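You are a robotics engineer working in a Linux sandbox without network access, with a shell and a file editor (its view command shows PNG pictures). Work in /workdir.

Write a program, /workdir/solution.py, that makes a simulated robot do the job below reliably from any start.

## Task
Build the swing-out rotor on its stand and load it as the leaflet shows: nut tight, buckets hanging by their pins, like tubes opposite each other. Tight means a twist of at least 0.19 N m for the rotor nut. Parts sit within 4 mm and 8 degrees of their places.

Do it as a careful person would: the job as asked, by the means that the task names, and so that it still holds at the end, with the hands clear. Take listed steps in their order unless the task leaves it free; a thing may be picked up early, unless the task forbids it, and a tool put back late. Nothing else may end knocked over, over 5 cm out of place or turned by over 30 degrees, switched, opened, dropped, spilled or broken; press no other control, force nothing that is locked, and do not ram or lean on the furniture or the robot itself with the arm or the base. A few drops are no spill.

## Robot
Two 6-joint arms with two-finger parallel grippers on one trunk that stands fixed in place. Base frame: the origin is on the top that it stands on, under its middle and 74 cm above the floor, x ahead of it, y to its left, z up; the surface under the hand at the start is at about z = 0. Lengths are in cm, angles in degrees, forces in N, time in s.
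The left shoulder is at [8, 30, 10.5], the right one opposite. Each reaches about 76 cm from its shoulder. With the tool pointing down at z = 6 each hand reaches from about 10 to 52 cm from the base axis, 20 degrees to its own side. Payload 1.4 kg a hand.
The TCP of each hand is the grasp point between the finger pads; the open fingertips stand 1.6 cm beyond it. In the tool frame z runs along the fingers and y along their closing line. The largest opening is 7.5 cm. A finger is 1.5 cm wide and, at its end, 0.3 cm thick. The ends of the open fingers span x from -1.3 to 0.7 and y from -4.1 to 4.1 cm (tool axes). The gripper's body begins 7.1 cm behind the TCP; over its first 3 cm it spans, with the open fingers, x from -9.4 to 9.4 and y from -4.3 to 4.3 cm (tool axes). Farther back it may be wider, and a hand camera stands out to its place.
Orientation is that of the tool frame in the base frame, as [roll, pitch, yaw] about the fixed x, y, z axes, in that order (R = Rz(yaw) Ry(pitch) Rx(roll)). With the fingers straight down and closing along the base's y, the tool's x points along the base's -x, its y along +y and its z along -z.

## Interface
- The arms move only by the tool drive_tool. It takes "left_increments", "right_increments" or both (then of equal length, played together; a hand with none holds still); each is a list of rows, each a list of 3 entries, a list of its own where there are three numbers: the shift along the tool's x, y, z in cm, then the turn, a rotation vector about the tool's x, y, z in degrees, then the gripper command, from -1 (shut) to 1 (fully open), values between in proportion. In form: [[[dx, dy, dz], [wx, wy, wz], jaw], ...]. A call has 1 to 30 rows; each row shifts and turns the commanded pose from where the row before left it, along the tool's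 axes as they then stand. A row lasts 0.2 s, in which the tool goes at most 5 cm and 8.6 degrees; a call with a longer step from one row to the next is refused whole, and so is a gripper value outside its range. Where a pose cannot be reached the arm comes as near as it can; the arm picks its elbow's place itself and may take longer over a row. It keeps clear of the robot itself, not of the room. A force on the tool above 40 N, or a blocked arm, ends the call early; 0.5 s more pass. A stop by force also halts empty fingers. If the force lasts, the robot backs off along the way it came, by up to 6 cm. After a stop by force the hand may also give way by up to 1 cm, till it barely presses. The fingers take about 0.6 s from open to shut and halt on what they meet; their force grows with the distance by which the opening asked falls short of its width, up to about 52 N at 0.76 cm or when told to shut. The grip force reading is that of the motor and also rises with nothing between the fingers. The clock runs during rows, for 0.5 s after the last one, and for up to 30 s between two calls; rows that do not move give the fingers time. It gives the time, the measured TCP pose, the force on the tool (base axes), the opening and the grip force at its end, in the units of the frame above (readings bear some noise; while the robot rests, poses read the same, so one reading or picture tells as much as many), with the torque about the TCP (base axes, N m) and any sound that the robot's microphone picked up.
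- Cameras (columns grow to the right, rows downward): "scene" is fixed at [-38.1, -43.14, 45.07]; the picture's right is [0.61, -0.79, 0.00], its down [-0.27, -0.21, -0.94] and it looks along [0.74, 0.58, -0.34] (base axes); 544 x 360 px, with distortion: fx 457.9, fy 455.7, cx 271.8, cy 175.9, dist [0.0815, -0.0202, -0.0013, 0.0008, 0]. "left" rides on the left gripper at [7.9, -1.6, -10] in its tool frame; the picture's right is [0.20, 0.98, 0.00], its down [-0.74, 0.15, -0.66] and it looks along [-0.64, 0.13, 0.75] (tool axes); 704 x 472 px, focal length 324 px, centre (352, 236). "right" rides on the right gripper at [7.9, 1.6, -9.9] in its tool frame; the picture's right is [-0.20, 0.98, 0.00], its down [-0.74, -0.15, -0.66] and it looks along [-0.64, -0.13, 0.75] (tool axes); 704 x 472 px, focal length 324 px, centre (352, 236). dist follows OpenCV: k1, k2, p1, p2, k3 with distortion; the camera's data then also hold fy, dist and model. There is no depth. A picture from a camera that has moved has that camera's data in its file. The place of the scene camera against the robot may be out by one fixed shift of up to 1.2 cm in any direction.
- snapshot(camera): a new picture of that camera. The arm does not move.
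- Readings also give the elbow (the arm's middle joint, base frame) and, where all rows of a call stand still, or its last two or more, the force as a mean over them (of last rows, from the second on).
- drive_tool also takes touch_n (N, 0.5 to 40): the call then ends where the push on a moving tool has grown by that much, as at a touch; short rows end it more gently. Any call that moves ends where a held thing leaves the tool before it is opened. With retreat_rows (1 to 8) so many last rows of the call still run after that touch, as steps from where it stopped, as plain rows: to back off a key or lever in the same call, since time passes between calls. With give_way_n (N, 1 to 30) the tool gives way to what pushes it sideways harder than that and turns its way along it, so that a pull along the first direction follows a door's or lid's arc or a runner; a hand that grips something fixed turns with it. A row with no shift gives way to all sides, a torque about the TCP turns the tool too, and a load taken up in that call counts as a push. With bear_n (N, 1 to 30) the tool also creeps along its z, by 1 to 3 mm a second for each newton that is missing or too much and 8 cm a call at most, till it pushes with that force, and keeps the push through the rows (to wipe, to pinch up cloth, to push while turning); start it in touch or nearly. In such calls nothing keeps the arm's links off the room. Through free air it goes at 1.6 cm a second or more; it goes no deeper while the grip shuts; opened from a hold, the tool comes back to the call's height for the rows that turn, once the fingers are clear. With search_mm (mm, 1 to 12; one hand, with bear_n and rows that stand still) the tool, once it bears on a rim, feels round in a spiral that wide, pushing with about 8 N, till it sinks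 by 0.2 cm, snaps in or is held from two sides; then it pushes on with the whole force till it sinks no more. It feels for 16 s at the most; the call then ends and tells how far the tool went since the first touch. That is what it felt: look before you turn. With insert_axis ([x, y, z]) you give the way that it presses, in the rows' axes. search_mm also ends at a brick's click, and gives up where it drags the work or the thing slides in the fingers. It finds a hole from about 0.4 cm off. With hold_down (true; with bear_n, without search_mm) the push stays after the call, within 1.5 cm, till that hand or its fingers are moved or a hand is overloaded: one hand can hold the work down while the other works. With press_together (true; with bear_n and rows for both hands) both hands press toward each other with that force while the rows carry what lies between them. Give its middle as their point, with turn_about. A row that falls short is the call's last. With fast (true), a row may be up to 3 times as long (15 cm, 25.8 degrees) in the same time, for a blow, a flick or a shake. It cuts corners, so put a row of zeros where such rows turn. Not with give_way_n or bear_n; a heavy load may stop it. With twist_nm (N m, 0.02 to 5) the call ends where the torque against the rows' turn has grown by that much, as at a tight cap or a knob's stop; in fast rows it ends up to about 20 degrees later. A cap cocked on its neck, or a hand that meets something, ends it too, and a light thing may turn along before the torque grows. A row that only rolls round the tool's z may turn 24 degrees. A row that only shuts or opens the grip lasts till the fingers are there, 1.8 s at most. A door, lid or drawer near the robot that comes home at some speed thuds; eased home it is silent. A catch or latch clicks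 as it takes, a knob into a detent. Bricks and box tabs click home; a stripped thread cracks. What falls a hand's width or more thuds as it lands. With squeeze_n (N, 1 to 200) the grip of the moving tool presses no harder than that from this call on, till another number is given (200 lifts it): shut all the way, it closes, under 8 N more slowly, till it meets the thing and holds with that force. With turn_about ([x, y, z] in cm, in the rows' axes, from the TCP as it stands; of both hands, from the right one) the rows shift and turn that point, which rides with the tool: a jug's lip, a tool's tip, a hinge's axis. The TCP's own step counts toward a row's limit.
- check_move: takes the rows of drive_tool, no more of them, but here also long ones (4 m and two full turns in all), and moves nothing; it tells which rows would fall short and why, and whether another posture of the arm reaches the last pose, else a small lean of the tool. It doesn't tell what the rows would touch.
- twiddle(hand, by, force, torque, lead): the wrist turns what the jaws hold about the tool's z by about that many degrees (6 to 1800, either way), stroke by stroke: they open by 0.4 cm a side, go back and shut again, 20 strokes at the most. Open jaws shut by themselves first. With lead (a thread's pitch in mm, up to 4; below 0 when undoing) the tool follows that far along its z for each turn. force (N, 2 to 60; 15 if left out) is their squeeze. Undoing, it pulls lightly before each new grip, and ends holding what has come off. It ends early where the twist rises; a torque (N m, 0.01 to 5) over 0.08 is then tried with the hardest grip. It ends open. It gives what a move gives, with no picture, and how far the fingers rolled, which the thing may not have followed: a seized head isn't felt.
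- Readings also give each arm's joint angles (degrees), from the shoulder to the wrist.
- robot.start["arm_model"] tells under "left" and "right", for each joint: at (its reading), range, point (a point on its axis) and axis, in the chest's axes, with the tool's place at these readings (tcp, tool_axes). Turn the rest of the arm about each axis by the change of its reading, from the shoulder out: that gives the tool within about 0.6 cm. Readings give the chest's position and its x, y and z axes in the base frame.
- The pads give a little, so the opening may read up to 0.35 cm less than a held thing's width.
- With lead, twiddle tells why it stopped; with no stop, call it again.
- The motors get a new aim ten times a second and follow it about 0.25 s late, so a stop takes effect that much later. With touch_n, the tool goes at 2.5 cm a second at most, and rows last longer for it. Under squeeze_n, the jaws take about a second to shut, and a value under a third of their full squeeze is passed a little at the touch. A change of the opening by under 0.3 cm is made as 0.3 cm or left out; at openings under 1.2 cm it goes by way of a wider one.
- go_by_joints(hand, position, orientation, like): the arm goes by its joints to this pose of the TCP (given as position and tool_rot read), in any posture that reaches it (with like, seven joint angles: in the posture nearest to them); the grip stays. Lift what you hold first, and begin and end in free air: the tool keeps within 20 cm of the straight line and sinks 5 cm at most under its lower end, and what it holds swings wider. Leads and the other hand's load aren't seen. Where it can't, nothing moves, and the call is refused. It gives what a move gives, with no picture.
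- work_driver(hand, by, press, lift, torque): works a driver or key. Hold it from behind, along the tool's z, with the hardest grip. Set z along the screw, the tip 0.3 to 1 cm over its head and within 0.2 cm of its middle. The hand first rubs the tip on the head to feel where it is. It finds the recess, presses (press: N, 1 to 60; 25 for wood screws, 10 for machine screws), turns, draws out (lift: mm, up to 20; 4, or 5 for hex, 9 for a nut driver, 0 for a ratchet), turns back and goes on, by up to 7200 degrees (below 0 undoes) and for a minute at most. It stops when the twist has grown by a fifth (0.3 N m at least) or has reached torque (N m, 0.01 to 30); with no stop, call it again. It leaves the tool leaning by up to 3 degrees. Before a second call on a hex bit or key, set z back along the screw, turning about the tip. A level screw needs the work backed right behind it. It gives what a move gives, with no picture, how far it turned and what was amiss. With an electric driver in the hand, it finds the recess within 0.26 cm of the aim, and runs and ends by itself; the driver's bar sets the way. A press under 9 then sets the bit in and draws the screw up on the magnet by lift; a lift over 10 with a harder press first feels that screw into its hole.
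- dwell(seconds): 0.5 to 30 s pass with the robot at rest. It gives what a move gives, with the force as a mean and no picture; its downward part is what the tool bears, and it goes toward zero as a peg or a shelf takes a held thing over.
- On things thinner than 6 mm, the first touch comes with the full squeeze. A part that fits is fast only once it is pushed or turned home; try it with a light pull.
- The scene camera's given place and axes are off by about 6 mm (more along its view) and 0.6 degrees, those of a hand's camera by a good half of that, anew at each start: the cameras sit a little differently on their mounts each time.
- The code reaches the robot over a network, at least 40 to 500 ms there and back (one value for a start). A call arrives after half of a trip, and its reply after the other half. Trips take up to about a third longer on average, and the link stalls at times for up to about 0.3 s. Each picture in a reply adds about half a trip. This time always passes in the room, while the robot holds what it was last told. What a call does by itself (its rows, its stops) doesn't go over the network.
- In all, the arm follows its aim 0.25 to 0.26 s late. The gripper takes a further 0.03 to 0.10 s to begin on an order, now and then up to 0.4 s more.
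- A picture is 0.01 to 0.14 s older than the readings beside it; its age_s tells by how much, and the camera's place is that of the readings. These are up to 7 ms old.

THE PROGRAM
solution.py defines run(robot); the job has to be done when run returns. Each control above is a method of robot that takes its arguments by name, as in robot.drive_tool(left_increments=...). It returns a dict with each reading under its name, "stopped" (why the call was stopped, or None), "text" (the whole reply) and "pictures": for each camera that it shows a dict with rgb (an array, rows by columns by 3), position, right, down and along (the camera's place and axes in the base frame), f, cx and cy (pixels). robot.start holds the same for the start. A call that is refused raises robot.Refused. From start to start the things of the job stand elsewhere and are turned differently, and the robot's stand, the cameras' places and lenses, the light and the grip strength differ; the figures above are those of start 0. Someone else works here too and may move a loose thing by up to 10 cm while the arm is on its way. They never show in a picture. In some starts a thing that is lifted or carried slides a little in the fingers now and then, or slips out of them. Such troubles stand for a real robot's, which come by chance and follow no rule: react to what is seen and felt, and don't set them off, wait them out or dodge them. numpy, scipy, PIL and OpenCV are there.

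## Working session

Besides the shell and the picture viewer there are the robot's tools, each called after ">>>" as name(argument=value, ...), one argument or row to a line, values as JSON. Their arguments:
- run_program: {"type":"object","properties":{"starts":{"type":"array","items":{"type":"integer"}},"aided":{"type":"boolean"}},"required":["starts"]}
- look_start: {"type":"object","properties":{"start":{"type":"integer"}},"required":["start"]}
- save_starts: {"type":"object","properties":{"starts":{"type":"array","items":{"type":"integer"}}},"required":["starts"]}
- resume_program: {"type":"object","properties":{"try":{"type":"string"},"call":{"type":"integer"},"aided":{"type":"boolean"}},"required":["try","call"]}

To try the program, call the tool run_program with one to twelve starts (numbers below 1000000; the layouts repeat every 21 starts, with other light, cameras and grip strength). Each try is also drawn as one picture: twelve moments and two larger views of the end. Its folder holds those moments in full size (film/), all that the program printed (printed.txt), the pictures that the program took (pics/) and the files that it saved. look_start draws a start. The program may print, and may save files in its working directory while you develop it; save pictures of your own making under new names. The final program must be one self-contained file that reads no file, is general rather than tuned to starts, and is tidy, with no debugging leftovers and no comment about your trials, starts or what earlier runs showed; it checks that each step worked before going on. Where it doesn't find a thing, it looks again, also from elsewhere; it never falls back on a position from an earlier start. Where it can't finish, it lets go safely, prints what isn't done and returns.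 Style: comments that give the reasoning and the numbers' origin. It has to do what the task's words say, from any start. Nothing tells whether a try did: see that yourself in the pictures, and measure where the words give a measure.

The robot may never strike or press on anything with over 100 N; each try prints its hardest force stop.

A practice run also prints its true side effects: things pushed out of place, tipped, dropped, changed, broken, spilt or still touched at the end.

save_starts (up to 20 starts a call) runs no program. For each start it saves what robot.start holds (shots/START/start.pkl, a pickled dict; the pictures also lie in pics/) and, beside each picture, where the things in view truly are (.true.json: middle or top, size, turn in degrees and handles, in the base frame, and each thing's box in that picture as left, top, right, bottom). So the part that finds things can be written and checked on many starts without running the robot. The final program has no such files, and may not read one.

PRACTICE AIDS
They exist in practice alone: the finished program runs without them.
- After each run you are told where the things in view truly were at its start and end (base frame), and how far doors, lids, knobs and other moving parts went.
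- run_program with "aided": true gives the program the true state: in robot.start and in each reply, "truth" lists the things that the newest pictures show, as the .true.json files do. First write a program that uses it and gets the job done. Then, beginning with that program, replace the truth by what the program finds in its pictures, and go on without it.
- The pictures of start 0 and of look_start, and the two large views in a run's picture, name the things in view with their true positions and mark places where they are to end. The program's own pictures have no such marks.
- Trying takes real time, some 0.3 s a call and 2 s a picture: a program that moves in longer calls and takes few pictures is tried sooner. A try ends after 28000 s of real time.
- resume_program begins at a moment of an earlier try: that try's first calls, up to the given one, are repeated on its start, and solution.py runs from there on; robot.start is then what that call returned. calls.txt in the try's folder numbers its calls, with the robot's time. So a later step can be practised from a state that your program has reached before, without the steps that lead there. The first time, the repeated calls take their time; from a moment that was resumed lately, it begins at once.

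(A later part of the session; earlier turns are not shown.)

```bash
cd /workdir && cat src/h_plan.py
```

```text
# ---------------------------------------------------------------------------- planning

# Balls that fill a finger, as (x, distance outward from the pad, z, radius), and the hand behind.
FINGER_BALLS = np.array([(x, out, z, radius) for xs, out, z, radius in (
    ((-0.5, 0.35), 0.1, 1.2, 0.3), ((-1.2, -0.4, 0.35), 0.15, 0.3, 0.42),
    ((-2.0, -0.9, 0.2), 0.25, -1.0, 0.6), ((-3.1, -1.6, 0.0), 0.5, -2.5, 0.85),
    ((-5.2, -2.8, -0.3), 0.85, -4.2, 1.2), ((-7.5, -4.2, -0.7), 1.3, -6.1, 1.55)) for x in xs])
BODY_BALLS = np.array([(x, y, -9.0, 2.4) for x in (-7.2, -4.4, -1.6) for y in (-2.4, 2.4)]
                      + [(-4.4, 0, -13, 3.5), (-4.4, 0, -17, 3.8), (-8, 0, -17, 3.5),
                         (3, 0, -12, 2)])
PAD = np.array([-0.1, 0, 0.9])  # the point of the pads that is set on a part's axis
ARM_FOOT = Shape("foot", 2, 5.6, 14.5).drum(5.6, 0, 14.5)
# The room round a foot's plate into which the robot refuses to move, as check_move tells.
FOOT_PLATE = Shape("plate", 2, 12.0, 5.9).box((-3.8, -11.4, 0), (3.8, 11.4, 5.9))
MAST = Shape("mast", 1, 10.0, 70.0).drum(5.2, 0, 10).box((-10, -3, 0), (1.5, 3, 70))
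MAST_PLACE = (-2, 0, 0)  # the robot's camera mast, between the arms
YAWS, PITCHES = np.arange(0, 360, 10.0), np.arange(-12, 73, 6.0)
# A lying part is taken with its head ahead of the hand or behind it. Where there is little room,
# also by its foot, or at an angle, in which the closing fingers either clamp or swivel it.
BEHIND, BY_FOOT, SWIVEL = np.array(np.meshgrid((0, 1), (0, 1), (0, 30, -30))).reshape(3, -1, 1)
LYING_PITCHES = np.arange(-42, 49, 6.0)
PARKED = (55, 21, 22, 0, 18)
SLACK = 1.5  # by this much the fingers open wider than a part


def mirrored(arm, posture):
    """A posture of the left arm, as Planner.posture() gives it, for either arm."""
    return np.array(posture, float) * (1 if arm.side == "left" else (-1, 1, 1, -1, 1))


def opening_for(shape, frame):
    return GRIPS[shape].width + SLACK * (2 if lies(frame) else 1)


def grips_on(shape, frame):
    """Tool poses that hold a part by its head, for each of YAWS (from its own) and PITCHES.

    If it lies: for each way to take it, and each of LYING_PITCHES.
    """
    if overturned(frame):
        frame = frame @ about(shape.middle, 180 * EX)
    axis, floor = frame[:3, 2], GRIPS[shape].floor
    if lies(frame):
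        axes = hand_axes(bearing_of(axis) + 180 * BEHIND + SWIVEL, LYING_PITCHES)
        floor = np.where(BY_FOOT, 1.8, floor - 0.7 * (SWIVEL != 0))  # so that both fingers meet it
    else:
        axes = hand_axes(yaw_of(frame) + YAWS[:, None], PITCHES)
    dip = (axis @ axes @ (PAD - FINGER_OUTLINE[1:4]).T).max(-1)
    return pose(frame[:3, 3] + np.multiply.outer(floor + dip, axis) - axes @ PAD, axes)


def over_turns(merits, period):
    """For each of YAWS, the best merit among the turns that leave a part looking the same."""
    return np.max([np.roll(merits, k, 0) for k in range(0, len(YAWS), int(period // 10) or 1)], 0)


def load_balls(thing):
    """Balls that fill a held part, in the tool frame."""
    shape = thing.shape
    if shape is ROTOR:
        middles, radius = np.r_[ring(7, 0.6, 8), ring(4.2, 0.6, 8), ring(1.5, 0.6, 4)], 1.2
    else:
        radius = shape.radius + 0.5 * (shape is BUCKET)
        lowest = min(0.8 * radius, shape.height / 2)
        middles = np.outer(np.arange(lowest, shape.height, radius), EZ)
    return np.c_[carry(thing.local, middles), np.full(len(middles), radius)]


class Planner:
    """Judges poses by reach and by room, and finds ways between them."""

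    def __init__(self):
        self.world = None
        self.random = np.random.default_rng(0)

    @staticmethod
    def balls(arm, tools, gap, load=None):
        """Middles and radii of the balls that fill the arm: hand and load first, then links."""
        fingers = [(FINGER_BALLS + (0, gap / 2, 0, 0)) * (1, side, 1, 1) for side in (1, -1)]
        camera = [*arm.eye.mount[:3, 3] - 0.5 * arm.eye.mount[:3, 2], 2.3]
        own = np.vstack([*fingers, BODY_BALLS, camera, *([load_balls(load)] if load else [])])
        joints = arm.linkage.solve(tools)[1]
        links = [joints[:, k] + share * (joints[:, k + 1] - joints[:, k])
                 for k in (1, 2) for share in (0.4, 0.6, 0.8, 1.0)]
        return (np.concatenate([carry(tools, own[:, :3]), np.stack(links, 1)], 1),
                np.r_[own[:, 3], [4.2] * len(links)])

    def room(self, arm, tools, gap, load=None, skip=()):
        """For each tool pose, the least distance of arm and load from everything else."""
        middles, radii = self.balls(arm, tools, gap, load)
        hand = np.arange(len(radii)) < len(radii) - 8
        apart = np.minimum(middles[..., 2] - radii, 4.0)
        apart[:, :2 * len(FINGER_BALLS)] += 1.0  # the fingers are meant to come near the table
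        if self.world.wall is not None:
            apart = np.minimum(apart, -carry(inv(self.world.wall), middles)[..., 1] - radii - 1)
        other = next(each for each in self.world.hands if each is not arm)
        # Each solid with the balls that must clear it, and a margin. The leaflet's place is known
        # less well, and the robot refuses to come within some centimetres of its other arm.
        solids = [(thing.shape, thing.frame, True, 0.6 * (thing.shape is LEAFLET))
                  for thing in self.world.things if thing not in skip and thing is not arm.load]
        solids += [(MAST, pose(MAST_PLACE), True, 0.0),
                   (ARM_FOOT, pose(other.foot), True, 3.5),
                   (ARM_FOOT, pose(arm.foot), hand, 0.0),
                   *((FOOT_PLATE, pose(each.foot), hand, 0.0) for each in (arm, other))]
        for shape, frame, which, margin in solids:
            reach = math.hypot(shape.radius, shape.height / 2) + radii + margin + 2
            near = which & (norm(middles - carry(frame, shape.middle)) < reach)
            if near.any():
                distance = shape.distance(carry(inv(frame), middles[near]))
                distance -= np.broadcast_to(radii, near.shape)[near] + margin
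                apart[near] = np.minimum(apart[near], distance)
        # One arm moves at a time, while the other is parked.
        other_middles, other_radii = self.balls(other, self.parking(other)[None], 0.0)
        big = other_radii > 1.1
        for middle, radius in zip(other_middles[0, big], other_radii[big]):
            if norm(tools[:, :3, 3] - middle).min() < 35:
                apart = np.minimum(apart, norm(middles - middle) - radii - radius - 4)
        # The hand's camera stands out toward the arm's own links.
        camera = 2 * len(FINGER_BALLS) + len(BODY_BALLS)
        own = norm(middles[:, ~hand] - middles[:, camera, None]).min(1) - 6.0
        own = np.minimum(own, ARM_FOOT.distance(middles[:, camera] - arm.foot) - 3.3)
        return np.minimum(apart.min(1), own)

    @staticmethod
    def leeway(arm, tools):
        return arm.linkage.leeway(arm.to_read(tools, 1))

    def merit(self, arm, tools, lift, gap, skip):
        """How good each pose is to work at and to leave upward; -inf where it will not do."""
        shape, tools = tools.shape[:-2], tools.reshape(-1, 4, 4)
        leeway = np.minimum(self.leeway(arm, tools), self.leeway(arm, raised(tools, lift)))
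        level = abs(tools[:, 2, 1]) < 0.15  # ways are planned for a level closing line
        room = np.where(level & (leeway > 1.5), 4.0, -1.0)
        for height in (0, 1.2, *np.arange(3, lift, 2.5), lift):
            fit = room > 0.3
            if fit.any():
                room[fit] = np.minimum(room[fit], self.room(arm, raised(tools[fit], height), gap,
                                                            skip=skip))
        outward = unit((tools[:, :3, 3] - arm.foot) * (1, 1, 0))
        cosines = (np.cross(tools[:, :3, 1], EZ) * outward).sum(1), -tools[:, 2, 2]
        askew, pitch = np.degrees(np.arccos(np.clip(cosines, -1, 1)))
        # A steep hand sees a seat best. One in line with a well bent arm moves most truly.
        merit = (2 * np.minimum(room, 1.6) - (pitch / 28) ** 2 - (askew / 70) ** 2
                 - np.maximum(6 - leeway, 0) ** 2 / 2)
        return np.where(room > 0.3, merit, -np.inf).reshape(shape)

    @staticmethod
    def posture(arm, tool):
        """Bearing, distance, height, yaw from the bearing and pitch: the terms of a way."""
        way = tool[:2, 3] - arm.foot[:2]
        bearing, (yaw, pitch) = bearing_of(way), hand_angles(tool)
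        return np.array([bearing, norm(way), tool[2, 3], wrap(yaw - bearing), pitch])

    @staticmethod
    def tools_at(arm, postures):
        bearing, out, height, yaw, pitch = np.array(postures, float).T
        places = arm.foot + out[:, None] * heading(bearing)
        return pose(places + np.outer(height, EZ), hand_axes(bearing + yaw, pitch))

    def parking(self, arm):
        return self.tools_at(arm, [mirrored(arm, PARKED)])[0]

    @staticmethod
    def leg(start, end):
        """Postures from one to another, a row of at most 2.5 cm and 6 degrees apart."""
        change = end - start
        length = norm(change[:3] * (math.radians(max(start[1], end[1])), 1, 1))
        turn = math.hypot(max(abs(change[0] + change[3]), abs(change[3])), change[4])
        count = int(max(length / 2.5, turn / 6)) + 1
        return start + np.outer(np.arange(1, count + 1) / count, change)

    def route(self, arm, goal, gap):
        """Tool poses that lead to the goal: straight if possible, else higher and farther in."""
        ends = np.array([arm.true(), goal])
        start, end = (self.posture(arm, tool) for tool in ends)
        end_room = self.room(arm, ends, gap, arm.load) - 0.15
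        least_leeway = min(1.5, self.leeway(arm, ends).min() - 0.5)

        def free(legs):
            tools = self.tools_at(arm, np.vstack(legs))
            away = norm(tools[:, None, :3, 3] - ends[:, :3, 3])
            needed = np.minimum((end_room + 0.25 * away).min(1), margin)
            good = self.leeway(arm, tools) > least_leeway
            if good.any():
                good[good] = self.room(arm, tools[good], gap, arm.load) > needed[good]
            return np.logical_and.reduceat(good, np.cumsum([0, *map(len, legs[:-1])]))

        def grown(paths, count):
            """These paths, and more that go on to a further stop in free air, mostly up and in."""
            stems = [paths[k] for k in self.random.integers(len(paths), size=count)]
            last = np.array([stem[-1] for stem in stems])
            rise, back, unwind, tip = self.random.random((4, count)) ** np.c_[[0.8, 2.5, 2, 2]]
            _, out, height, yaw, pitch = last.T
            tried = last + np.c_[0 * out, back * (20 - out), rise * np.maximum(4, 30 - height),
                                 -unwind * yaw, tip * (38 - pitch)]
            if len(paths) > 1 or count > 12:  # the easy ways have failed, so feel round nearer by
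                tried += (last - tried) * self.random.random((count, 1)) ** 2
                scatter = np.outer(1 + 4 * self.random.random(count) ** 3, (5, 3, 0.5, 5, 5))
                tried += self.random.normal(0, scatter)
            fine = free([self.leg(*pair) for pair in zip(last, tried)])
            return paths + [[*stem, stop] for stem, stop, good in zip(stems, tried, fine) if good]

        def along(path):
            return np.vstack([self.leg(*pair) for pair in zip(path, path[1:])])

        outs, backs = [[start]], [[end]]
        for count, margin in zip((12, 40, 80, 160, 160, 160, None), (1.4, 1.4, 1.4, 1.4, 1, 1, 1)):
            pairs = list(itertools.product(outs, backs))
            pairs = [pairs[k] for k in self.random.permutation(len(pairs))[:170]]
            fine = free([self.leg(out[-1], back[-1]) for out, back in pairs])
            ways = [along(out + back[::-1]) for out, back in itertools.compress(pairs, fine)]
            if ways:
                return [*self.tools_at(arm, min(ways, key=len))[:-1], goal]
            if count:
                outs, backs = grown(outs, count), grown(backs, count)
        raise NoWay(f"no free way for the {arm.side} arm")
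```

```bash
cd /workdir && sed -n 1,420p src/j_job.py
```

```text
# ---------------------------------------------------------------------------- the job

class Seat(typing.NamedTuple):
    """A place for a part, at `local` in the parent thing's frame (or on the table).

    The part passes over the parent when it is `entry` higher, and begins to fit at `mouth`
    higher, where it should be `within` that much of the middle. If `keyed`, its turn matters.
    """

    parent: typing.Optional[Thing]
    local: np.ndarray
    entry: float
    mouth: float
    within: float
    keyed: bool = True

    @property
    def frame(self):
        """Upright under the mouth, even if the parent is a bucket that hangs a little askew."""
        if not self.parent:
            return self.local
        frame = self.parent.frame @ self.local
        return upright(carry(frame, self.mouth * EZ) - self.mouth * EZ, yaw_of(frame))

    @property
    def deep(self):
        """Whether it is a long smooth bore, which guides the part by itself."""
        return self.mouth > 5

    @property
    def chain(self):
        return [self.parent, *self.parent.bearers] if self.parent else []

    def in_view(self, arm, tool):
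        """Whether its mouth is well inside the picture's near edge, 36 degrees off the middle."""
        _, down, along = carry(inv(tool @ arm.eye.mount), carry(self.frame, self.mouth * EZ))
        return down > -0.6 * along


ROTOR_LEVEL = SHOULDER + COLLAR.height
WASHER_LEVEL = ROTOR_LEVEL + ROTOR.height
NUT_LEVEL = WASHER_LEVEL + WASHER.height
THREAD = 0.8  # the nut drops on to the stud until it is this far from the washer
TWIST = 0.29  # N m beyond friction: 0.19 is asked, and the stand begins to spin at about 0.8
SLEEVE_FLOOR, TUBE_FLOOR = 0.8, 0.6  # of a sleeve in its bucket, and of a tube in its sleeve
ORDER = ([COLLAR], [ROTOR], [WASHER], [NUT], [BUCKET], [SLEEVE], TUBES)
TOLERANCE = (0.4, 8.0)  # how far off and how askew the task lets a part sit
SPARE_ROUNDS = 14  # for troubles, in each step of the leaflet
REGRIP = -30.0  # the merit of a grip on a lying part that will only do to lay it down elsewhere
HOVER = 1.4  # the room under a part, or under the fingertips, before they come down


def clearance(shape, frame):
    """How high a hand rises from its grip for the fingertips to be well over the part."""
    return HOVER + (shape.radius + 0.8 if lies(frame) else shape.height - GRIPS[shape].floor)


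def pick_lift(shape, frame):
    """How high a hand stands over its grip to look, and to draw the part out."""
    return RACK.height + 1 if shape in TUBES and not lies(frame) else clearance(shape, frame)


def spot_at(frame, keyed=False):
    """A place on the table to set a part down on for a while."""
    return Seat(None, frame, 0.5, 0.0, 0.5, keyed)


def home_of(thing):
    """The place where a part stands now: on the table, or in a hole of the rack."""
    frame, depth = upright(thing.place, yaw_of(thing.frame)), RACK.height - TUBE_FOOT
    return Seat(None, frame, depth + 0.5, depth, 0.15) if thing.shape in TUBES else spot_at(frame)


def by_foot(shape, local):
    """Whether a part with this pose in the tool frame is held far below its head."""
    return carry(inv(local), PAD)[2] < GRIPS[shape].floor - 2


def slant_of(local):
    """The pitch at which a hand holds a part upright, given the part's pose in the tool frame."""
    return math.degrees(math.atan2(-local[0, 2], -local[2, 2]))


def slant_cost(shape, pitch):
    """What a hand's pitch costs in fitting a part: the camera must look down on the close fits.

    Past 33 degrees it loses sight of a tube's tip, but that finds its hole from 5 mm off.
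    """
    cost = np.where(pitch > 33, 3.0, 0.0) if shape in TUBES else np.where(pitch > 47, np.inf, 0.0)
    return np.where((pitch < -25) | (pitch > 78), np.inf, cost)


def trouble_cost(arm, thing):
    """What each grip on a part costs for the troubles that like grips gave: three rule it out."""
    tools = grips_on(thing.shape, thing.frame)
    count = np.zeros(tools.shape[:2])
    for tool in (tool for each, tool in thing.failed if each is arm):
        steps = (inv(tool) @ tools).reshape(-1, 4, 4)
        count.flat += np.exp(-(norm(rotvec(steps)) / 25) ** 2 - (norm(steps[:, :3, 3]) / 5) ** 2)
    return np.where(count > 2.5, np.inf, 3 * np.maximum(count, count ** 3))


class Job(Lookout):
    inspected = tight = reviewed = False
    fruitless = 0  # searches
    targets = ()  # the seats still to try for the held part, the best first
    target = None  # the one that it is being fitted into

    def seats_for(self, shape):
        """The free seats for this kind of part, farthest first, as a hand reaches over the near."""
        world = self.world
        if shape is BUCKET:
            place = pose((FORK_RADIUS, 0, FORK_FLOOR + PIN_RADIUS - PIN_HEIGHT))
            seats = [Seat(world.of(ROTOR)[0], upright((0, 0, 0), yaw) @ place, 6.3, 1.0, 0.06)
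                     for yaw in range(0, 360, 90)]
        elif shape is SLEEVE or shape in TUBES:
            holder, floor, within = ((BUCKET, SLEEVE_FLOOR, 0.06) if shape is SLEEVE
                                     else (SLEEVE, TUBE_FLOOR, 0.15))
            seats = [Seat(thing, pose(floor * EZ), holder.height - floor, holder.height - floor,
                          within) for thing in world.of(holder) if thing.seat]
        else:
            level, mouth, within = {COLLAR: (SHOULDER, SHAFT_TOP, 0.09),
                                    ROTOR: (ROTOR_LEVEL, SHAFT_TOP, 0.05),
                                    WASHER: (WASHER_LEVEL, STUD_TOP, 0.05),
                                    NUT: (NUT_LEVEL + THREAD, STUD_TOP, 0.05)}[shape]
            seats = [Seat(world.of(STAND)[0], pose(level * EZ), STUD_TOP - level, mouth - level,
                          within)]
        done = [thing for thing in world.of(*(TUBES if shape in TUBES else [shape])) if thing.seat]

        def allowed(seat):
            # Seats side by side are 9 cm apart, opposite ones 12.7. Like tubes go opposite.
            apart = [(norm(seat.frame[:2, 3] - thing.place[:2]), thing.shape) for thing in done]
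            return all(distance > 4 and (shape not in TUBES or (distance > 11) == (other is shape))
                       for distance, other in apart)

        return sorted(filter(allowed, seats), key=self.nearness)

    def nearness(self, seat):
        return -norm(seat.frame[:3, 3] - self.arms[0].foot)

    def under(self, seat):
        """What a seat rests on: the grips are made to pass it closely."""
        on_stand = seat.parent and seat.parent.shape is STAND
        return [thing for thing in self.world.things
                if thing is seat.parent or (on_stand and thing.parent is seat.parent)]

    def merits(self, arm, thing, frame=None, seat=None):
        """The merit of each grip on a part: where it stands or would stand, or in a seat."""
        shape = thing.shape
        frame = seat.frame if seat else thing.frame if frame is None else frame
        lift = seat.entry + HOVER if seat else pick_lift(shape, frame)
        skip = [thing, *self.under(seat)] if seat else [thing, thing.parent]
        tools = grips_on(shape, frame)
        return self.planner.merit(arm, tools, lift, opening_for(shape, frame), skip)

    def room_at(self, spots, thing):
        """How far each of these spots on the table is from all that stands there but one thing."""
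        return np.min([other.distance(spots.reshape(-1, 3)) for other in self.world.things
                       if not other.parent and other is not thing], 0).reshape(spots.shape[:-1])

    def free_spots(self, thing, radius):
        """Spots on the table with this much room and some to spare, to set a part down on."""
        width = int(4 * radius + 8)
        table = cv2.blur(self.world.table, (width, width)).ravel()
        safe = (table > -0.1) & (self.world.inland() > radius + 4)
        spots = TABLE_GRID[safe & (TABLE_GRID % 2 == 0).all(1)]
        for other in self.world.things:
            if other is not thing:
                spots = spots[other.distance(spots) > radius + 3.5 + 3 * (other.shape is STAND)]
        return spots[norm(spots - MAST_PLACE) > 14 + radius]

    def handovers(self, thing, period, picks, ends):
        """Options, as plan() lists them, to set a part down for the other hand or a better grip."""
        last = max(self.arms, key=lambda arm: ends[arm].max())
        spots = self.free_spots(thing, thing.shape.radius)
        for arm in (arm for arm in self.arms if np.isfinite(picks[arm].max())):
            cost = sum((norm(spots - each.foot) - best) ** 2
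                       for each, best in ((last, 28), (arm, 33 + 10 * (arm is last))))
            for _ in range(min(5, len(spots))):
                spot = spots[cost.argmin()]
                cost[norm(spots - spot) < 5] = np.inf
                there = {each: self.merits(each, thing, upright(spot)) for each in {arm, last}}
                for k in range(int(period // 10) or 1):
                    put, take = (np.roll(there[each], -k, 0) if period else
                                 over_turns(there[each], 0) for each in (arm, last))
                    rest = (take + ends[last]).max() / 2 - 2.5
                    yield ((picks[arm] + over_turns(put, period)) / 2 + rest, arm,
                           spot_at(upright(spot, YAWS[k]), period > 0))

    def righting(self, thing, at_seat):
        """The merit of each grip on a fallen part for what follows, given those at its seat.

        The hand tips by a right angle. Then a tube goes to its seat, and others on to the table.
        An overturned nut takes two such turns, so it is first stood on its rim.
        """
        if overturned(thing.frame):
            return np.where(PITCHES - LYING_PITCHES[0] > 80, -abs(PITCHES - 54) / 12, REGRIP)
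        shape, frame, pitch = thing.shape, thing.frame, LYING_PITCHES + 90 - 180 * BEHIND
        if shape in TUBES:
            merits = np.interp(pitch, PITCHES, np.maximum(at_seat, REGRIP), REGRIP, REGRIP)
        else:  # beyond these pitches the hand would meet the table, or a finger the bucket's pin
            fits = (pitch < 75) & (pitch > (0 if shape is BUCKET else -57))
            merits = np.where(fits, (48 - abs(pitch)) / 4 - 3 * BEHIND, REGRIP)
        merits = np.where(SWIVEL, REGRIP - 2, np.where(BY_FOOT, REGRIP, merits))
        if shape.short:
            return np.where(SWIVEL | BY_FOOT, -np.inf, merits)
        # If it is swivelled, its other end must not be pressed against anything.
        ways = heading(bearing_of(frame[:3, 2]) + 180 * (1 - BY_FOOT) + SWIVEL)
        spots = carry(grips_on(shape, frame)[:, 0], [PAD]) + np.c_[[0.4, 0.8]] * shape.height * ways
        free = self.room_at(spots, thing).min(1, keepdims=True) > shape.radius + 0.4
        return np.where((SWIVEL == 0) | free, merits, -np.inf)

    def plan(self, thing, seat):
        """The best way to take a part toward its seat: merit, arm, grip and where it goes next."""
        shape, fallen = thing.shape, lies(thing.frame) or overturned(thing.frame)
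        period = shape.period if thing.turn_known else 0
        picks = {arm: self.merits(arm, thing) - trouble_cost(arm, thing) for arm in self.arms}
        ends = {arm: over_turns(self.merits(arm, thing, seat=seat), period)
                - slant_cost(shape, PITCHES) for arm in self.arms}
        if fallen:
            ends = {arm: self.righting(thing, ends[arm].max(0)) for arm in self.arms}
        options = [(picks[arm] + ends[arm], arm, seat) for arm in self.arms]
        if shape not in TUBES and not fallen and max(merits.max() for merits, *_ in options) < 0.4:
            options += self.handovers(thing, period, picks, ends)
        merits, arm, target = max(options, key=lambda option: option[0].max())
        return merits.max(), arm, np.unravel_index(merits.argmax(), merits.shape), target

    def inspect(self, thing, enough, others=()):
        """Looks at a thing from close by and from different sides, until it was seen often enough.

        For each picture that showed it, tells which of the others were seen.
        """
        sightings, used = [], []
        for _ in range(enough + 3):
            top = max(each.place[2] + each.shape.height for each in [thing, *others])
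            tools = pose([*thing.place[:2], top + 3], hand_axes(YAWS[:, None], PITCHES))
            merits = np.array([self.planner.merit(arm, tools, 1.3, OPEN, ()) for arm in self.arms])
            for yaw in used:
                merits -= 2 * np.exp(-(wrap(YAWS - yaw) / 35) ** 2)[:, None]
            if not np.isfinite(merits.max()):
                break
            arm, yaw, pitch = np.unravel_index(merits.argmax(), merits.shape)
            used.append(YAWS[yaw])
            self.move(self.arms[arm], tools[yaw, pitch], OPEN)
            seen, *rest = self.look(self.arms[arm], thing, *others)
            sightings += [rest] if seen else []
            if len(sightings) == enough or thing not in self.world.things:
                break
        return sightings

    def headroom(self, arm, tool, gap, least, *skip):
        """How far a hand can go straight up from a pose: at best until it is over all parts."""
        lifts = np.arange(least, max(12.5 - tool[2, 3], least + 0.5), 1.0)
        tools = raised(tool, lifts)
        free = ((self.planner.leeway(arm, tools) > 2)
                & (self.planner.room(arm, tools, gap, arm.load, skip) > 0.5))
        return lifts[max(np.cumprod(free).sum() - 1, 0)]

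    def pick(self, arm, thing, grip):
        """Takes a part. Returns False, with empty hand, if it stands otherwise than planned."""
        shape, planned, turn_known = thing.shape, thing.frame, thing.turn_known
        low, opening = clearance(shape, planned), opening_for(shape, planned)
        high = self.headroom(arm, grips_on(shape, planned)[grip], opening,
                             pick_lift(shape, planned), thing)
        for k, lift in enumerate([high, low] if high > low + 2 else [low]):
            goal = raised(grips_on(shape, thing.frame)[grip], lift)
            if k == 0:
                self.move(arm, goal, opening)
            else:
                arm.follow([goal])
            seen = self.look(arm, thing)[0]
            if seen is False or (seen is None and lift == low):
                raise Trouble(f"the {shape.name} is not where it was")
            change = step_between(planned, thing.frame, thing.landmark)
            turned = (shape.period or lies(planned)) and abs(change[5]) > 10
            flipped = planned[:3, 2] @ thing.frame[:3, 2] < 0
            if norm(change[:3]) > 1.2 or turned or flipped or thing.turn_known != turn_known:
                return False
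        if not turn_known and not lies(planned):
            raise Trouble(f"the pins of the {shape.name} are not seen")
        if not arm.reaches(raised(grips_on(shape, thing.frame)[grip], -0.3)):
            raise Trouble(f"the arm does not get down to the {shape.name}")
        for _ in range(3):
            goal = grips_on(shape, thing.frame)[grip]
            arm.arrive(goal, goal[:3, 3], 0.12, tries=2)
            if self.look(arm, thing)[0] is False:
                raise Trouble(f"the {shape.name} has moved away")
            miss = grips_on(shape, thing.frame)[grip][:3, 3] - arm.true()[:3, 3]
            if norm(miss[:2]) < 0.22 and abs(miss[2]) < 0.12:
                break
        self.grasp(arm, thing)
        # A lying part may have its other end under the rotor.
        arm.rise(self.headroom(arm, arm.true(), arm.gap, 1.5) if lies(planned) else high)
        return True

    def grasp(self, arm, thing):
        """Shuts the fingers on a part, which then rides with the hand in the map."""
        shape, local = thing.shape, inv(arm.true()) @ thing.frame
        arm.shut(GRIPS[shape].squeeze)
        # The pads give by up to 0.35. A lying part may be held by its narrower foot, or askew.
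        excess = arm.gap - GRIPS[shape].width + 0.6 * by_foot(shape, local)
        if not -0.55 - 0.7 * lies(thing.frame) < excess < 0.35 + 1.8 * lies(thing.frame):
            raise Trouble(f"the fingers missed the {shape.name}")
        # They set the part midway between them, and parallel to them unless it jams.
        at = carry(inv(local), PAD) * EZ
        held, axis = carry(local, at), local[:3, 2]
        askew = math.degrees(math.asin(axis[1]))
        jam = np.clip(excess / 0.7, 0, 1) * (abs(askew) > 12)
        straighten = about(held, unit(np.cross(EY, axis)) * askew * (1 - jam))
        doubt = spread(0.08, 2.0 if shape in TUBES else 1.2) + jam * spread(0.2, 4)
        self.world.put(thing, arm, pose(-held[1] * EY) @ straighten @ local,
                       lever(-at) @ doubt @ lever(-at).T)
        arm.load, thing.seat, thing.checked, self.target = thing, None, False, None

    def turned(self, arm, seat):
        """The seat in the turn that suits the held part best; None if there is no such turn."""
        shape, local = arm.load.shape, arm.load.local
        if seat.mouth and (by_foot(shape, local) or np.isinf(slant_cost(shape, slant_of(local)))):
            return None
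        turns = pose(axes=rot(np.outer(np.arange(0, 360, seat.keyed and shape.period or 10), EZ)))
        merits = self.planner.merit(arm, seat.frame @ turns @ inv(local), seat.entry + HOVER,
                                    arm.gap + 1.0, self.under(seat))
        if not np.isfinite(merits.max()):
            return None
        return seat._replace(local=seat.local @ turns[merits.argmax()])

    def bring(self, arm, seat):
        """Brings the held part over its seat. Returns the seat in the turn that is to be used."""
        tool = raised(seat.frame @ inv(arm.load.local), seat.entry + HOVER)
        if seat.parent and not seat.in_view(arm, tool):
            # A long part in a slanting hand hides its seat, so first look from farther back.
            ahead = heading(hand_angles(tool)[0])
            views = np.array([pose(up * EZ - back * ahead) @ tool
                              for back in (3, 6, 9, 12, 15) for up in (0, 1.5, 3, 5, -3)])
            good = ((self.planner.leeway(arm, views) > 2)
                    & (self.planner.room(arm, views, arm.gap, arm.load) > 0.6)
                    & [seat.in_view(arm, view) for view in views])
            if good.any():
                self.move(arm, views[good.argmax()])
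                self.sight(arm, seat)
        for _ in range(2):  # once more if the part or its seat turns out to have shifted
            seat = self.target = self.turned(arm, seat)
            if not seat:
                raise Trouble(f"the {arm.load.shape.name} has slid too far in the fingers")
            self.move(arm, raised(seat.frame @ inv(arm.load.local), seat.entry + HOVER))
            self.sight(arm, seat)
            miss = step_between(arm.load.frame, raised(seat.frame, seat.entry + HOVER),
                                arm.load.place)
            if norm(miss[:3]) < 1.2 and norm(miss[3:5]) < 4:
                break
        return seat

    def sight(self, arm, seat):
        """Measures the held part and its seat in one picture."""
        self.world.loosen(arm.load, 0.001 * slacks_of(arm.load)[0] + spread(0.01, 0.1))
        seen = self.look(arm, arm.load, *seat.chain)
        if seen[0] is False:  # it may have swung far
            self.world.loosen(arm.load, 8 * slacks_of(arm.load)[0])
            seen = self.look(arm, arm.load, *seat.chain)
        if not seen[0] and seat.mouth:  # unseen, it can only be set down on the table
            self.targets = [each for k, each in enumerate(self.targets) if k < 1 or not each.mouth]
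            raise Trouble(f"the {arm.load.shape.name} is not seen in the hand")
        if False in seen[1:] and not any(seen[1:]):
            raise Trouble(f"the {seat.parent.shape.name} is not where it was")

    def line_up(self, arm, seat, height):
        """Holds the part this high over its seat, and corrects until a picture agrees."""
        for _ in range(4):
            wanted = raised(seat.frame, height)
            arm.arrive(wanted @ inv(arm.load.local), wanted[:3, 3], seat.within)
            self.sight(arm, seat)
            miss = step_between(arm.load.frame, raised(seat.frame, height), arm.load.place)
            twist = abs(miss[5]) if arm.load.shape.period and seat.mouth else 0
            if norm(miss[:2]) < 1.3 * seat.within and norm(miss[3:5]) < 1.5 and twist < 1:
                break

    @staticmethod
    def height_over(arm, seat):
        return arm.load.landmark[2] - carry(seat.frame, arm.load.shape.landmark)[2]

    def lower(self, arm, seat, level):
        """Lowers the held part to a level over its seat. Tells if it got there."""
        start = self.height_over(arm, seat)
        for asked in np.linspace(start, level, max(int((start - level) / 1.3), 0) + 2)[1:]:
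            arm.sink(self.height_over(arm, seat) - asked)
            # The arm gives way by 1 cm to 10 N, so a part that is held up is pressed gently.
            for size in (0.1, 0.2, 0.3, None):
                height = self.height_over(arm, seat)
                if height < asked + 0.22:
                    break
                if size is None:
                    return False
                self.wiggle(arm, size)
                if height < seat.mouth - 0.2:  # it is in its hole, so friction holds it back
                    arm.sink(np.clip(self.height_over(arm, seat) - asked, 0, 0.35))
        return True

    @staticmethod
    def wiggle(arm, size):
        """Feels round for the hole, rocking the part so that it does not jam."""
        aim, place, angles = arm.aim, arm.load.place, np.arange(12) * 60.0
        rocked = arm.shake(aim, place, 1.2 * np.sin(np.radians(angles * 1.5 + 45)))
        twists = 16 * size * (arm.load.shape.period > 0) * np.sin(np.radians(angles / 2))
        arm.run([*(pose(size * heading(angle)) @ about(place, twist * EZ) @ each
                   for angle, twist, each in zip(angles, twists, rocked)), aim])

    def push_home(self, arm, seat):
        """Lowers a part that is lined up all the way. Tells if it went in."""
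        thing = arm.load
        if not self.lower(arm, seat, max(seat.mouth - 0.7, 0)):
            return False
        # A part that is held up may slide between the fingers, and a tube swings aside unfelt, so
        # pictures check the depth. The last centimetre of a deep bore the part can slide by itself.
        stages = [(seat.mouth - 2, 0.5)] * (thing.shape in TUBES)
        for level, leeway in stages + [(0.1, 1.1) if seat.deep else (-0.05, 0.35)]:
            self.lower(arm, seat, level)
            seen = self.look(arm, thing, *seat.chain)[0]
            aside = norm(carry(inv(thing.frame) @ seat.frame, seat.mouth * EZ)[:2])
            if seen is False or aside > 1.3 or self.height_over(arm, seat) > level + leeway:
                return False
```

```bash
cd /workdir && sed -n 420,800p src/j_job.py
```

```text
                return False
        return True

    def insert(self, arm, seat):
        """Puts the held part into its seat. Returns the seat in the turn that the part has."""
        seat = self.bring(arm, seat)
        if not seat.mouth:
            self.line_up(arm, seat, 0.7)
            arm.sink(self.height_over(arm, seat) + 0.2)
            return seat
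        for _ in range(3):
            if seat.entry > seat.mouth + 1:
                self.line_up(arm, seat._replace(within=0.12), seat.entry + 0.3)
            self.line_up(arm, seat, seat.mouth + 0.2 + seat.within)
            if self.push_home(arm, seat):
                return seat
            arm.rise(max(seat.mouth + 0.5 - self.height_over(arm, seat), 0.3))
            self.sight(arm, seat)
        raise Trouble(f"the {arm.load.shape.name} does not go into its place")

    def note_released(self, arm, seat):
        thing, arm.load = arm.load, None
        thing.seat, thing.merit, thing.strayed = seat if seat.parent else None, 1.0, False
        self.world.put(thing, seat.parent, seat.local, play_of(thing.shape) if seat.parent
                       else resting(thing.shape, seat.local, 0.4))

    def let_go(self, arm, seat):
        """Opens, draws back, and looks how the part sits."""
        thing = arm.load
        arm.set_opening(arm.gap + 1.1)
        self.note_released(arm, seat)
        if lies(seat.local):  # it settles and may roll, so it is found anew
            self.lose(thing)
        arm.rise(clearance(thing.shape, thing.frame))
        if self.look(arm, thing, *seat.chain)[0]:
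            thing.checked = self.sits(thing)

    @staticmethod
    def sits(thing, within=0.3, tilt=5.0):
        """Whether a part is in its seat; unless told so, by a stricter measure than the task's."""
        if not thing.seat:
            return False
        landmark = thing.shape.landmark
        off = carry(thing.local, landmark) - carry(thing.seat.local, landmark)
        straight = thing.seat.deep or tilt_of(thing.local) < tilt
        return straight and max(norm(off[:2]), off[2]) < within

    def ways_down(self, arm):
        """Spots in easy reach where the held part can stand or lie, ready for a new grip."""
        shape, base = arm.load.shape, arm.foot

        def some(radius):
            spots = self.free_spots(arm.load, radius)
            cost = abs(norm(spots - base) - 32) + 0.2 * norm(spots - self.world.of(STAND)[0].place)
            return spots[np.argsort(cost + 12 * self.planner.random.random(len(spots)))[:25]]

        def promising(spot):
            laid = Thing(shape, spot.frame, None)
            return any(self.plan(laid, seat)[0] > REGRIP / 2 for seat in self.seats_for(shape)[:1])

        standing, lying = [spot_at(upright(spot)) for spot in some(shape.radius)], []
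        # It is laid down as flat as the hand can tip it.
        most = abs(LYING_PITCHES[0])
        pitch = np.clip(wrap(slant_of(arm.load.local) + 90, 180), -most, most)
        turns = hand_axes(YAWS, pitch) @ arm.load.local[:3, :3]
        middle = (shape.radius + abs(turns[0, 2, 2]) * shape.height / 2) * EZ
        for spot in some(max(shape.height / 2 - 1.5, 2.5)) if shape.fallen else ():
            # The wrist tips back far enough for the next grip only if the part lies across the arm.
            across = abs(heading(bearing_of(turns[:, :, 2])) @ unit(spot - base) - 0.2) < 0.09
            lying += map(spot_at, pose(spot + middle, turns[across]) @ pose(-shape.middle))
        yield from () if shape in TUBES else standing
        yield from (spot for spot in lying if self.turned(arm, spot) and promising(spot))
        yield from standing + lying

    def place(self, arm):
        """Puts the held part into the first of its targets that this grip allows, or down."""
        targets = (self.targets.pop(0) for _ in range(len(self.targets)))
        for target in itertools.chain(targets, self.ways_down(arm)):
            seat = self.turned(arm, target)
            if seat:
                return self.let_go(arm, self.insert(arm, seat))
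        raise Trouble(f"there is no place to put the {arm.load.shape.name}")

    def transfer(self, thing, seat):
        """Brings a part to a seat, or a step nearer to it. Tells if there is a way to do so."""
        merit, arm, grip, target = self.plan(thing, seat)
        if not np.isfinite(merit):
            return False
        tool = grips_on(thing.shape, thing.frame)[grip]
        if not thing.parent and tilt_of(thing.frame) < 60:
            thing.homes = [home_of(thing)]
        # If the target will not do, another seat may; else the part is put back and taken anew.
        self.targets = [target, target, *self.seats_for(thing.shape), *thing.homes]
        try:
            if self.pick(arm, thing, grip):
                self.place(arm)
        except Trouble:
            thing.failed.append((arm, tool))
            self.inspected &= thing.shape is not ROTOR  # the shaft's turn may be mistaken
            raise
        return True

    def pushes(self, thing):
        """Pushes that bring a part nearer to the open table: by how much, from where, which way."""
        shape, along = thing.shape, np.linspace(-1, 1, 7)
        body = carry(thing.frame, np.outer(1 + along, shape.middle)) * (1, 1, 0)
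        across = np.cross(thing.frame[:3, 2], EZ)
        goals = self.free_spots(thing, 9.0)
        goals = goals[np.any([abs(norm(goals - arm.foot) - 33) < 12 for arm in self.arms], 0)]
        # They are short, as the part soon veers off the fingertips.
        for way, k, length in itertools.product(ring(1, 0, 18), (1, 3, 5), (2.5, 5)):
            # A rod that is pushed near one end turns about a point beyond its middle.
            swing = (1 + 3 * along[k] * along) / (1 + 3 * along[k] ** 2) - 1
            moves = way + np.outer(swing, across) * (across @ way)
            track = body + np.multiply.outer(np.linspace(0, length, 4), moves)
            room = self.room_at(track, thing).min(1)
            before, after = norm(goals - track[[0, -1], :, None]).min((1, 2), initial=99)
            if before - after > 0.4 and room.min() > min(room[0], shape.radius + 0.5) - 0.2:
                behind = body[k] - np.outer(np.arange(0, 15, 0.5), way)
                clear = norm(behind[:, None] - body).min(1) > shape.radius + 1.3
                yield before - after, behind[clear.argmax()], (length + 1.0) * way

    def best_push(self, thing, lift):
        """The arm, first tool pose and shift of the best push, if one can be made."""
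        options, merit = [], self.planner.merit
        for gain, start, shift in sorted(self.pushes(thing), key=lambda push: -push[0]):
            # The fingertips go as low as they do for the nut.
            tools = grips_on(NUT, pose(start)).reshape(-1, 4, 4)
            for arm in self.arms:
                merits = merit(arm, tools, lift, 0.0, ())
                for later in pose([shift / 2, shift]):
                    fit = np.isfinite(merits)
                    if fit.any():
                        merits[fit] = np.minimum(merits[fit],
                                                 merit(arm, later @ tools[fit], 0, 0.0, [thing]))
                if np.isfinite(merits.max()):
                    options.append((gain + merits.max() / 2, arm, tools[merits.argmax()], shift))
            if len(options) >= 4:
                break
        return max(options, key=lambda option: option[0])[1:] if options else None

    def nudge(self, thing):
        """Pushes a part that no grip can reach, with the fingers shut. Tells if it could."""
        place, lift = thing.place, 2 * thing.shape.radius
        racked = thing.shape in TUBES and not lies(thing.frame)
        push = not racked and self.best_push(thing, lift)
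        if push:
            arm, tool, shift = push
            self.move(arm, raised(tool, lift), 0.0)
            if self.look(arm, thing)[0] is False or norm(thing.place - place) > 1:
                raise Trouble(f"the {thing.shape.name} is not where it was")
            arm.arrive(tool, tool[:3, 3], 0.2, tries=2)
            self.lose(thing)
            arm.follow(pose(np.outer([*np.linspace(0, 1, 24), 1, 0.5, 0], shift)) @ tool)
            arm.rise(lift)
        return bool(push)

    def fit_one(self, shapes):
        """Brings one part of these kinds to its seat, or a step nearer to it."""
        pairs = [(thing, seat) for shape in shapes for seat in self.seats_for(shape)
                 for thing in self.world.of(shape) if not thing.seat]
        pairs.sort(key=lambda pair: (round(self.nearness(pair[1]), 1),
                                     norm(pair[0].place - self.arms[0].foot)))
        if not pairs:
            raise Trouble(f"no {shapes[0].name} can be found")
        thing = pairs[0][0]
        if not any(self.transfer(*pair) for pair in pairs) and not self.nudge(thing):
            thing.failed.clear()
            if not self.inspect(thing, 1):  # the map may be mistaken, or the part may have rolled
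                self.lose(thing)
            raise Trouble(f"no {shapes[0].name} can be reached")

    def check(self, thing):
        """Finds out how a part sits that was let go over its seat, and sets it anew if need be."""
        if not self.inspect(thing, 2):  # it may have stayed at the mouth
            self.world.put(thing, thing.parent, raised(thing.seat.local, thing.seat.mouth), ASKEW)
            if not self.inspect(thing, 2):
                self.lose(thing)
                raise Trouble(f"the {thing.shape.name} is not in its place")
        thing.checked = self.sits(thing)
        if not thing.checked:
            self.transfer(thing, thing.seat)
            raise Trouble(f"the {thing.shape.name} did not sit right")

    def stroke_for(self, nut):
        """The arm, first yaw, pitch and sweep of the best clockwise stroke round the nut."""
        seat = nut.seat._replace(local=pose(NUT_LEVEL * EZ), entry=THREAD + 1)
        merits = np.array([self.merits(arm, nut, seat=seat) for arm in self.arms])
        worst = np.minimum.accumulate([np.roll(merits, k, 1) for k in range(19)])
        worst = worst + 1.2 * np.sqrt(np.arange(19))[:, None, None, None]
        steps, arm, yaw, pitch = np.unravel_index(worst.argmax(), worst.shape)
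        if steps < 3:
            raise Trouble("there is no room to turn the nut")
        return self.arms[arm], yaw, pitch, 10.0 * steps

    def nut_height(self, arm, nut):
        """Measures how far the nut still is from the washer."""
        self.world.loosen(nut, spread((0.01, 0.01, 0.07), 0.2))
        if not self.look(arm, nut, nut.parent)[0]:
            nut.checked = False
            raise Trouble("the nut is not seen on its stud")
        return nut.local[2, 3] - NUT_LEVEL

    def tighten(self):
        """Runs the nut down, stroke by stroke, until the hand has twice felt the twist asked."""
        nut, opening = self.world.of(NUT)[0], GRIPS[NUT].width + SLACK
        arm, yaw, pitch, sweep = self.stroke_for(nut)
        turns = np.linspace(0, -sweep, int(sweep / 7.5) + 1)

        def tools():
            first = grips_on(NUT, upright(nut.place, yaw_of(nut.parent.frame)))[yaw, pitch]
            return np.array([about(nut.place, turn * EZ) @ first for turn in turns])

        at = len(turns) // 2
        self.move(arm, raised(tools()[at], NUT.height + 1), opening)
        self.nut_height(arm, nut)
        # The fingers slip at about 0.015 N m for each newton of squeeze, which spares the thread.
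        squeeze, idle, felt = 30, [0.1], 0
        # The thread's pitch is 1.25 mm, so 6.5 turns lead down; twice as many are allowed.
        for _ in range(int(13 * 360 / sweep)):
            arm.follow(tools()[at::-1])
            height = self.nut_height(arm, nut)
            arm.arrive(tools()[0], nut.place, 0.15, tries=2)
            arm.shut(squeeze)
            aims = arm.aims_for(raised(tools(), -0.25 if height > THREAD - 0.15 else -0.08))
            # Fingers that slip for long climb off the nut, so near its seat it goes row by row.
            at, stride, twists = 0, 1 if height < 0.3 else 6, []
            while at < len(aims) - 1 and felt < 2 and sum(each > TWIST / 2 for each in twists) < 4:
                arm.run(aims[at + 1:at + stride + 1])
                at = min(at + stride, len(aims) - 1)
                twists.append(arm.twist - np.median(idle))
                felt += twists[-1] > TWIST
                if twists[-1] < TWIST / 2:
                    idle.append(arm.twist)
            arm.set_opening(opening)
            if felt == 2:
                arm.rise(NUT.height + 1)
                if self.nut_height(arm, nut) > 0.25:
                    raise Trouble("the nut jams before it is down")
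                nut.seat, self.tight = nut.seat._replace(local=pose(NUT_LEVEL * EZ)), True
                return
            squeeze += 8 * (max(twists) > TWIST / 2)
        raise Trouble("the nut does not get tight")

    def recover(self):
        """After a trouble: finds out what the hands still hold, and lifts them straight clear."""
        for arm in self.arms:
            if arm.parked:
                continue
            arm.reset_aim()
            arm.play([arm.aim] * 3)
            if arm.load and not arm.holds():
                self.dropped.add(arm.load.shape)
                seat = self.target
                if seat and seat.parent and norm(arm.load.place[:2] - seat.frame[:2, 3]) < 1:
                    self.note_released(arm, seat)  # it may well have dropped into its place
                else:
                    self.lose(arm.load)
                    arm.load = None
            if not arm.load and arm.opening == 0 and arm.gap > 0.4:
                arm.set_opening(arm.gap + 1.1)
            lifts = np.arange(0, 12, 0.5)
            tools = raised(arm.true(), lifts)
            room = self.planner.room(arm, tools, arm.gap, arm.load)
            merits = np.minimum(room, 1.2) + 0.3 * np.minimum(lifts, 3) * (room[0] < 3)
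            reached = np.cumprod(self.planner.leeway(arm, tools) > 1)
            arm.rise(lifts[np.argmax(np.where(reached, merits, -np.inf))])

    def lacking(self, shapes):
        """How many parts of these kinds are not in their seats."""
        return sum(shape.count - sum(bool(thing.seat) for thing in self.world.of(shape))
                   for shape in shapes)

    def open_step(self):
        """The kinds of part of the first step that is not done; None if all are."""
        return next((shapes for shapes in ORDER
                     if self.lacking(shapes) or (NUT in shapes and not self.tight)), None)

    def undone(self):
        if not self.world:
            return ["all"]
        steps = [f"{self.lacking([shape])} x {shape.name}" for shapes in ORDER for shape in shapes
                 if self.lacking([shape])]
        return steps + ["tightening the nut"] * (not self.tight) or ["the last check"]

    def advance(self):
        """Does the next thing that is due. Returns False once there is none."""
        holding = [arm for arm in self.arms if arm.load]
        unchecked = [thing for thing in self.world.things if thing.seat and not thing.checked]
        shapes = self.open_step()
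        if not self.search([STAND]):
            raise Trouble("the stand cannot be found")
        if holding:
            self.place(holding[0])
        elif unchecked:
            self.check(unchecked[0])
        elif not shapes:
            if self.reviewed:
                return False
            self.reviewed = True
            self.review()
        elif not self.world.of(STAND)[0].turn_known or not self.inspected:
            self.inspected = len(self.inspect(self.world.of(STAND)[0], 2)) > 0
            if not (self.inspected and self.world.of(STAND)[0].turn_known):
                raise Trouble("the stand's shaft is not seen")
        elif NUT in shapes and any(nut.seat for nut in self.world.of(NUT)):
            self.tighten()
        else:
            if self.fruitless < 4 and not self.search(shapes):
                self.fruitless += 1
            self.fit_one(shapes)
        return True

    def work(self):
        rounds, shaken = collections.Counter(), False
        while True:
            shapes = self.open_step() or TUBES
            rounds[shapes[0]] += 1
            if rounds[shapes[0]] > SPARE_ROUNDS + 3 * sum(shape.count for shape in shapes):
                raise Stuck("too much has gone wrong")
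            try:
                if shaken:
                    self.recover()
                shaken = False
                if not self.advance():
                    return
            except Trouble as trouble:
                print(trouble)
                shaken = True

    def review(self):
        """Looks over the loaded rotor from two sides. Only the tubes can still be set anew."""
        parts = [thing for thing in self.world.things if thing.seat]
        for thing in parts:  # they are measured afresh
            self.world.put(thing, thing.parent, thing.seat.local, play_of(thing.shape))
        sightings = self.inspect(self.world.of(STAND)[0], 2, parts)
        for thing, seen in zip(parts, zip(*sightings)):
            gone = thing.shape in TUBES and False in seen and not any(seen)
            if gone or not self.sits(thing, *TOLERANCE):
                print(f"a {thing.shape.name} does not look right")
                thing.checked = thing.shape not in TUBES

    def build(self):
        self.survey()
        self.search(PARTS)
        if not self.world.of(STAND):
            raise Stuck("the stand is not found")
        self.work()

    def leave(self):
        """Sets down what a hand still holds, and takes both hands clear."""
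        for arm in self.arms:
            self.targets = list(arm.load.homes) if arm.load else []
            for _ in range(3 * bool(arm.load)):
                with contextlib.suppress(Trouble):
                    self.recover()
                    if arm.load:
                        self.place(arm)
            if arm.load:  # all else has failed, so it is let go as low as there is room for
                lifts = np.arange(0, -20, -0.5)
                room = self.planner.room(arm, raised(arm.true(), lifts), arm.gap, arm.load)
                with contextlib.suppress(Trouble):
                    arm.sink(-lifts[np.argmax(room < 0.3)])
                arm.load, arm.opening = None, min(arm.gap + 1.1, OPEN)
        for arm in 2 * self.arms:
            with contextlib.suppress(Trouble):
                self.recover()
                self.park(arm)


def run(robot):
    job = Job(robot)
    try:
        job.build()
        print("The rotor is built and loaded.")
    except (Stuck, Trouble) as reason:
        print(f"Given up: {reason}. Not done: {', '.join(job.undone())}.")
    if job.world:
        job.leave()
```

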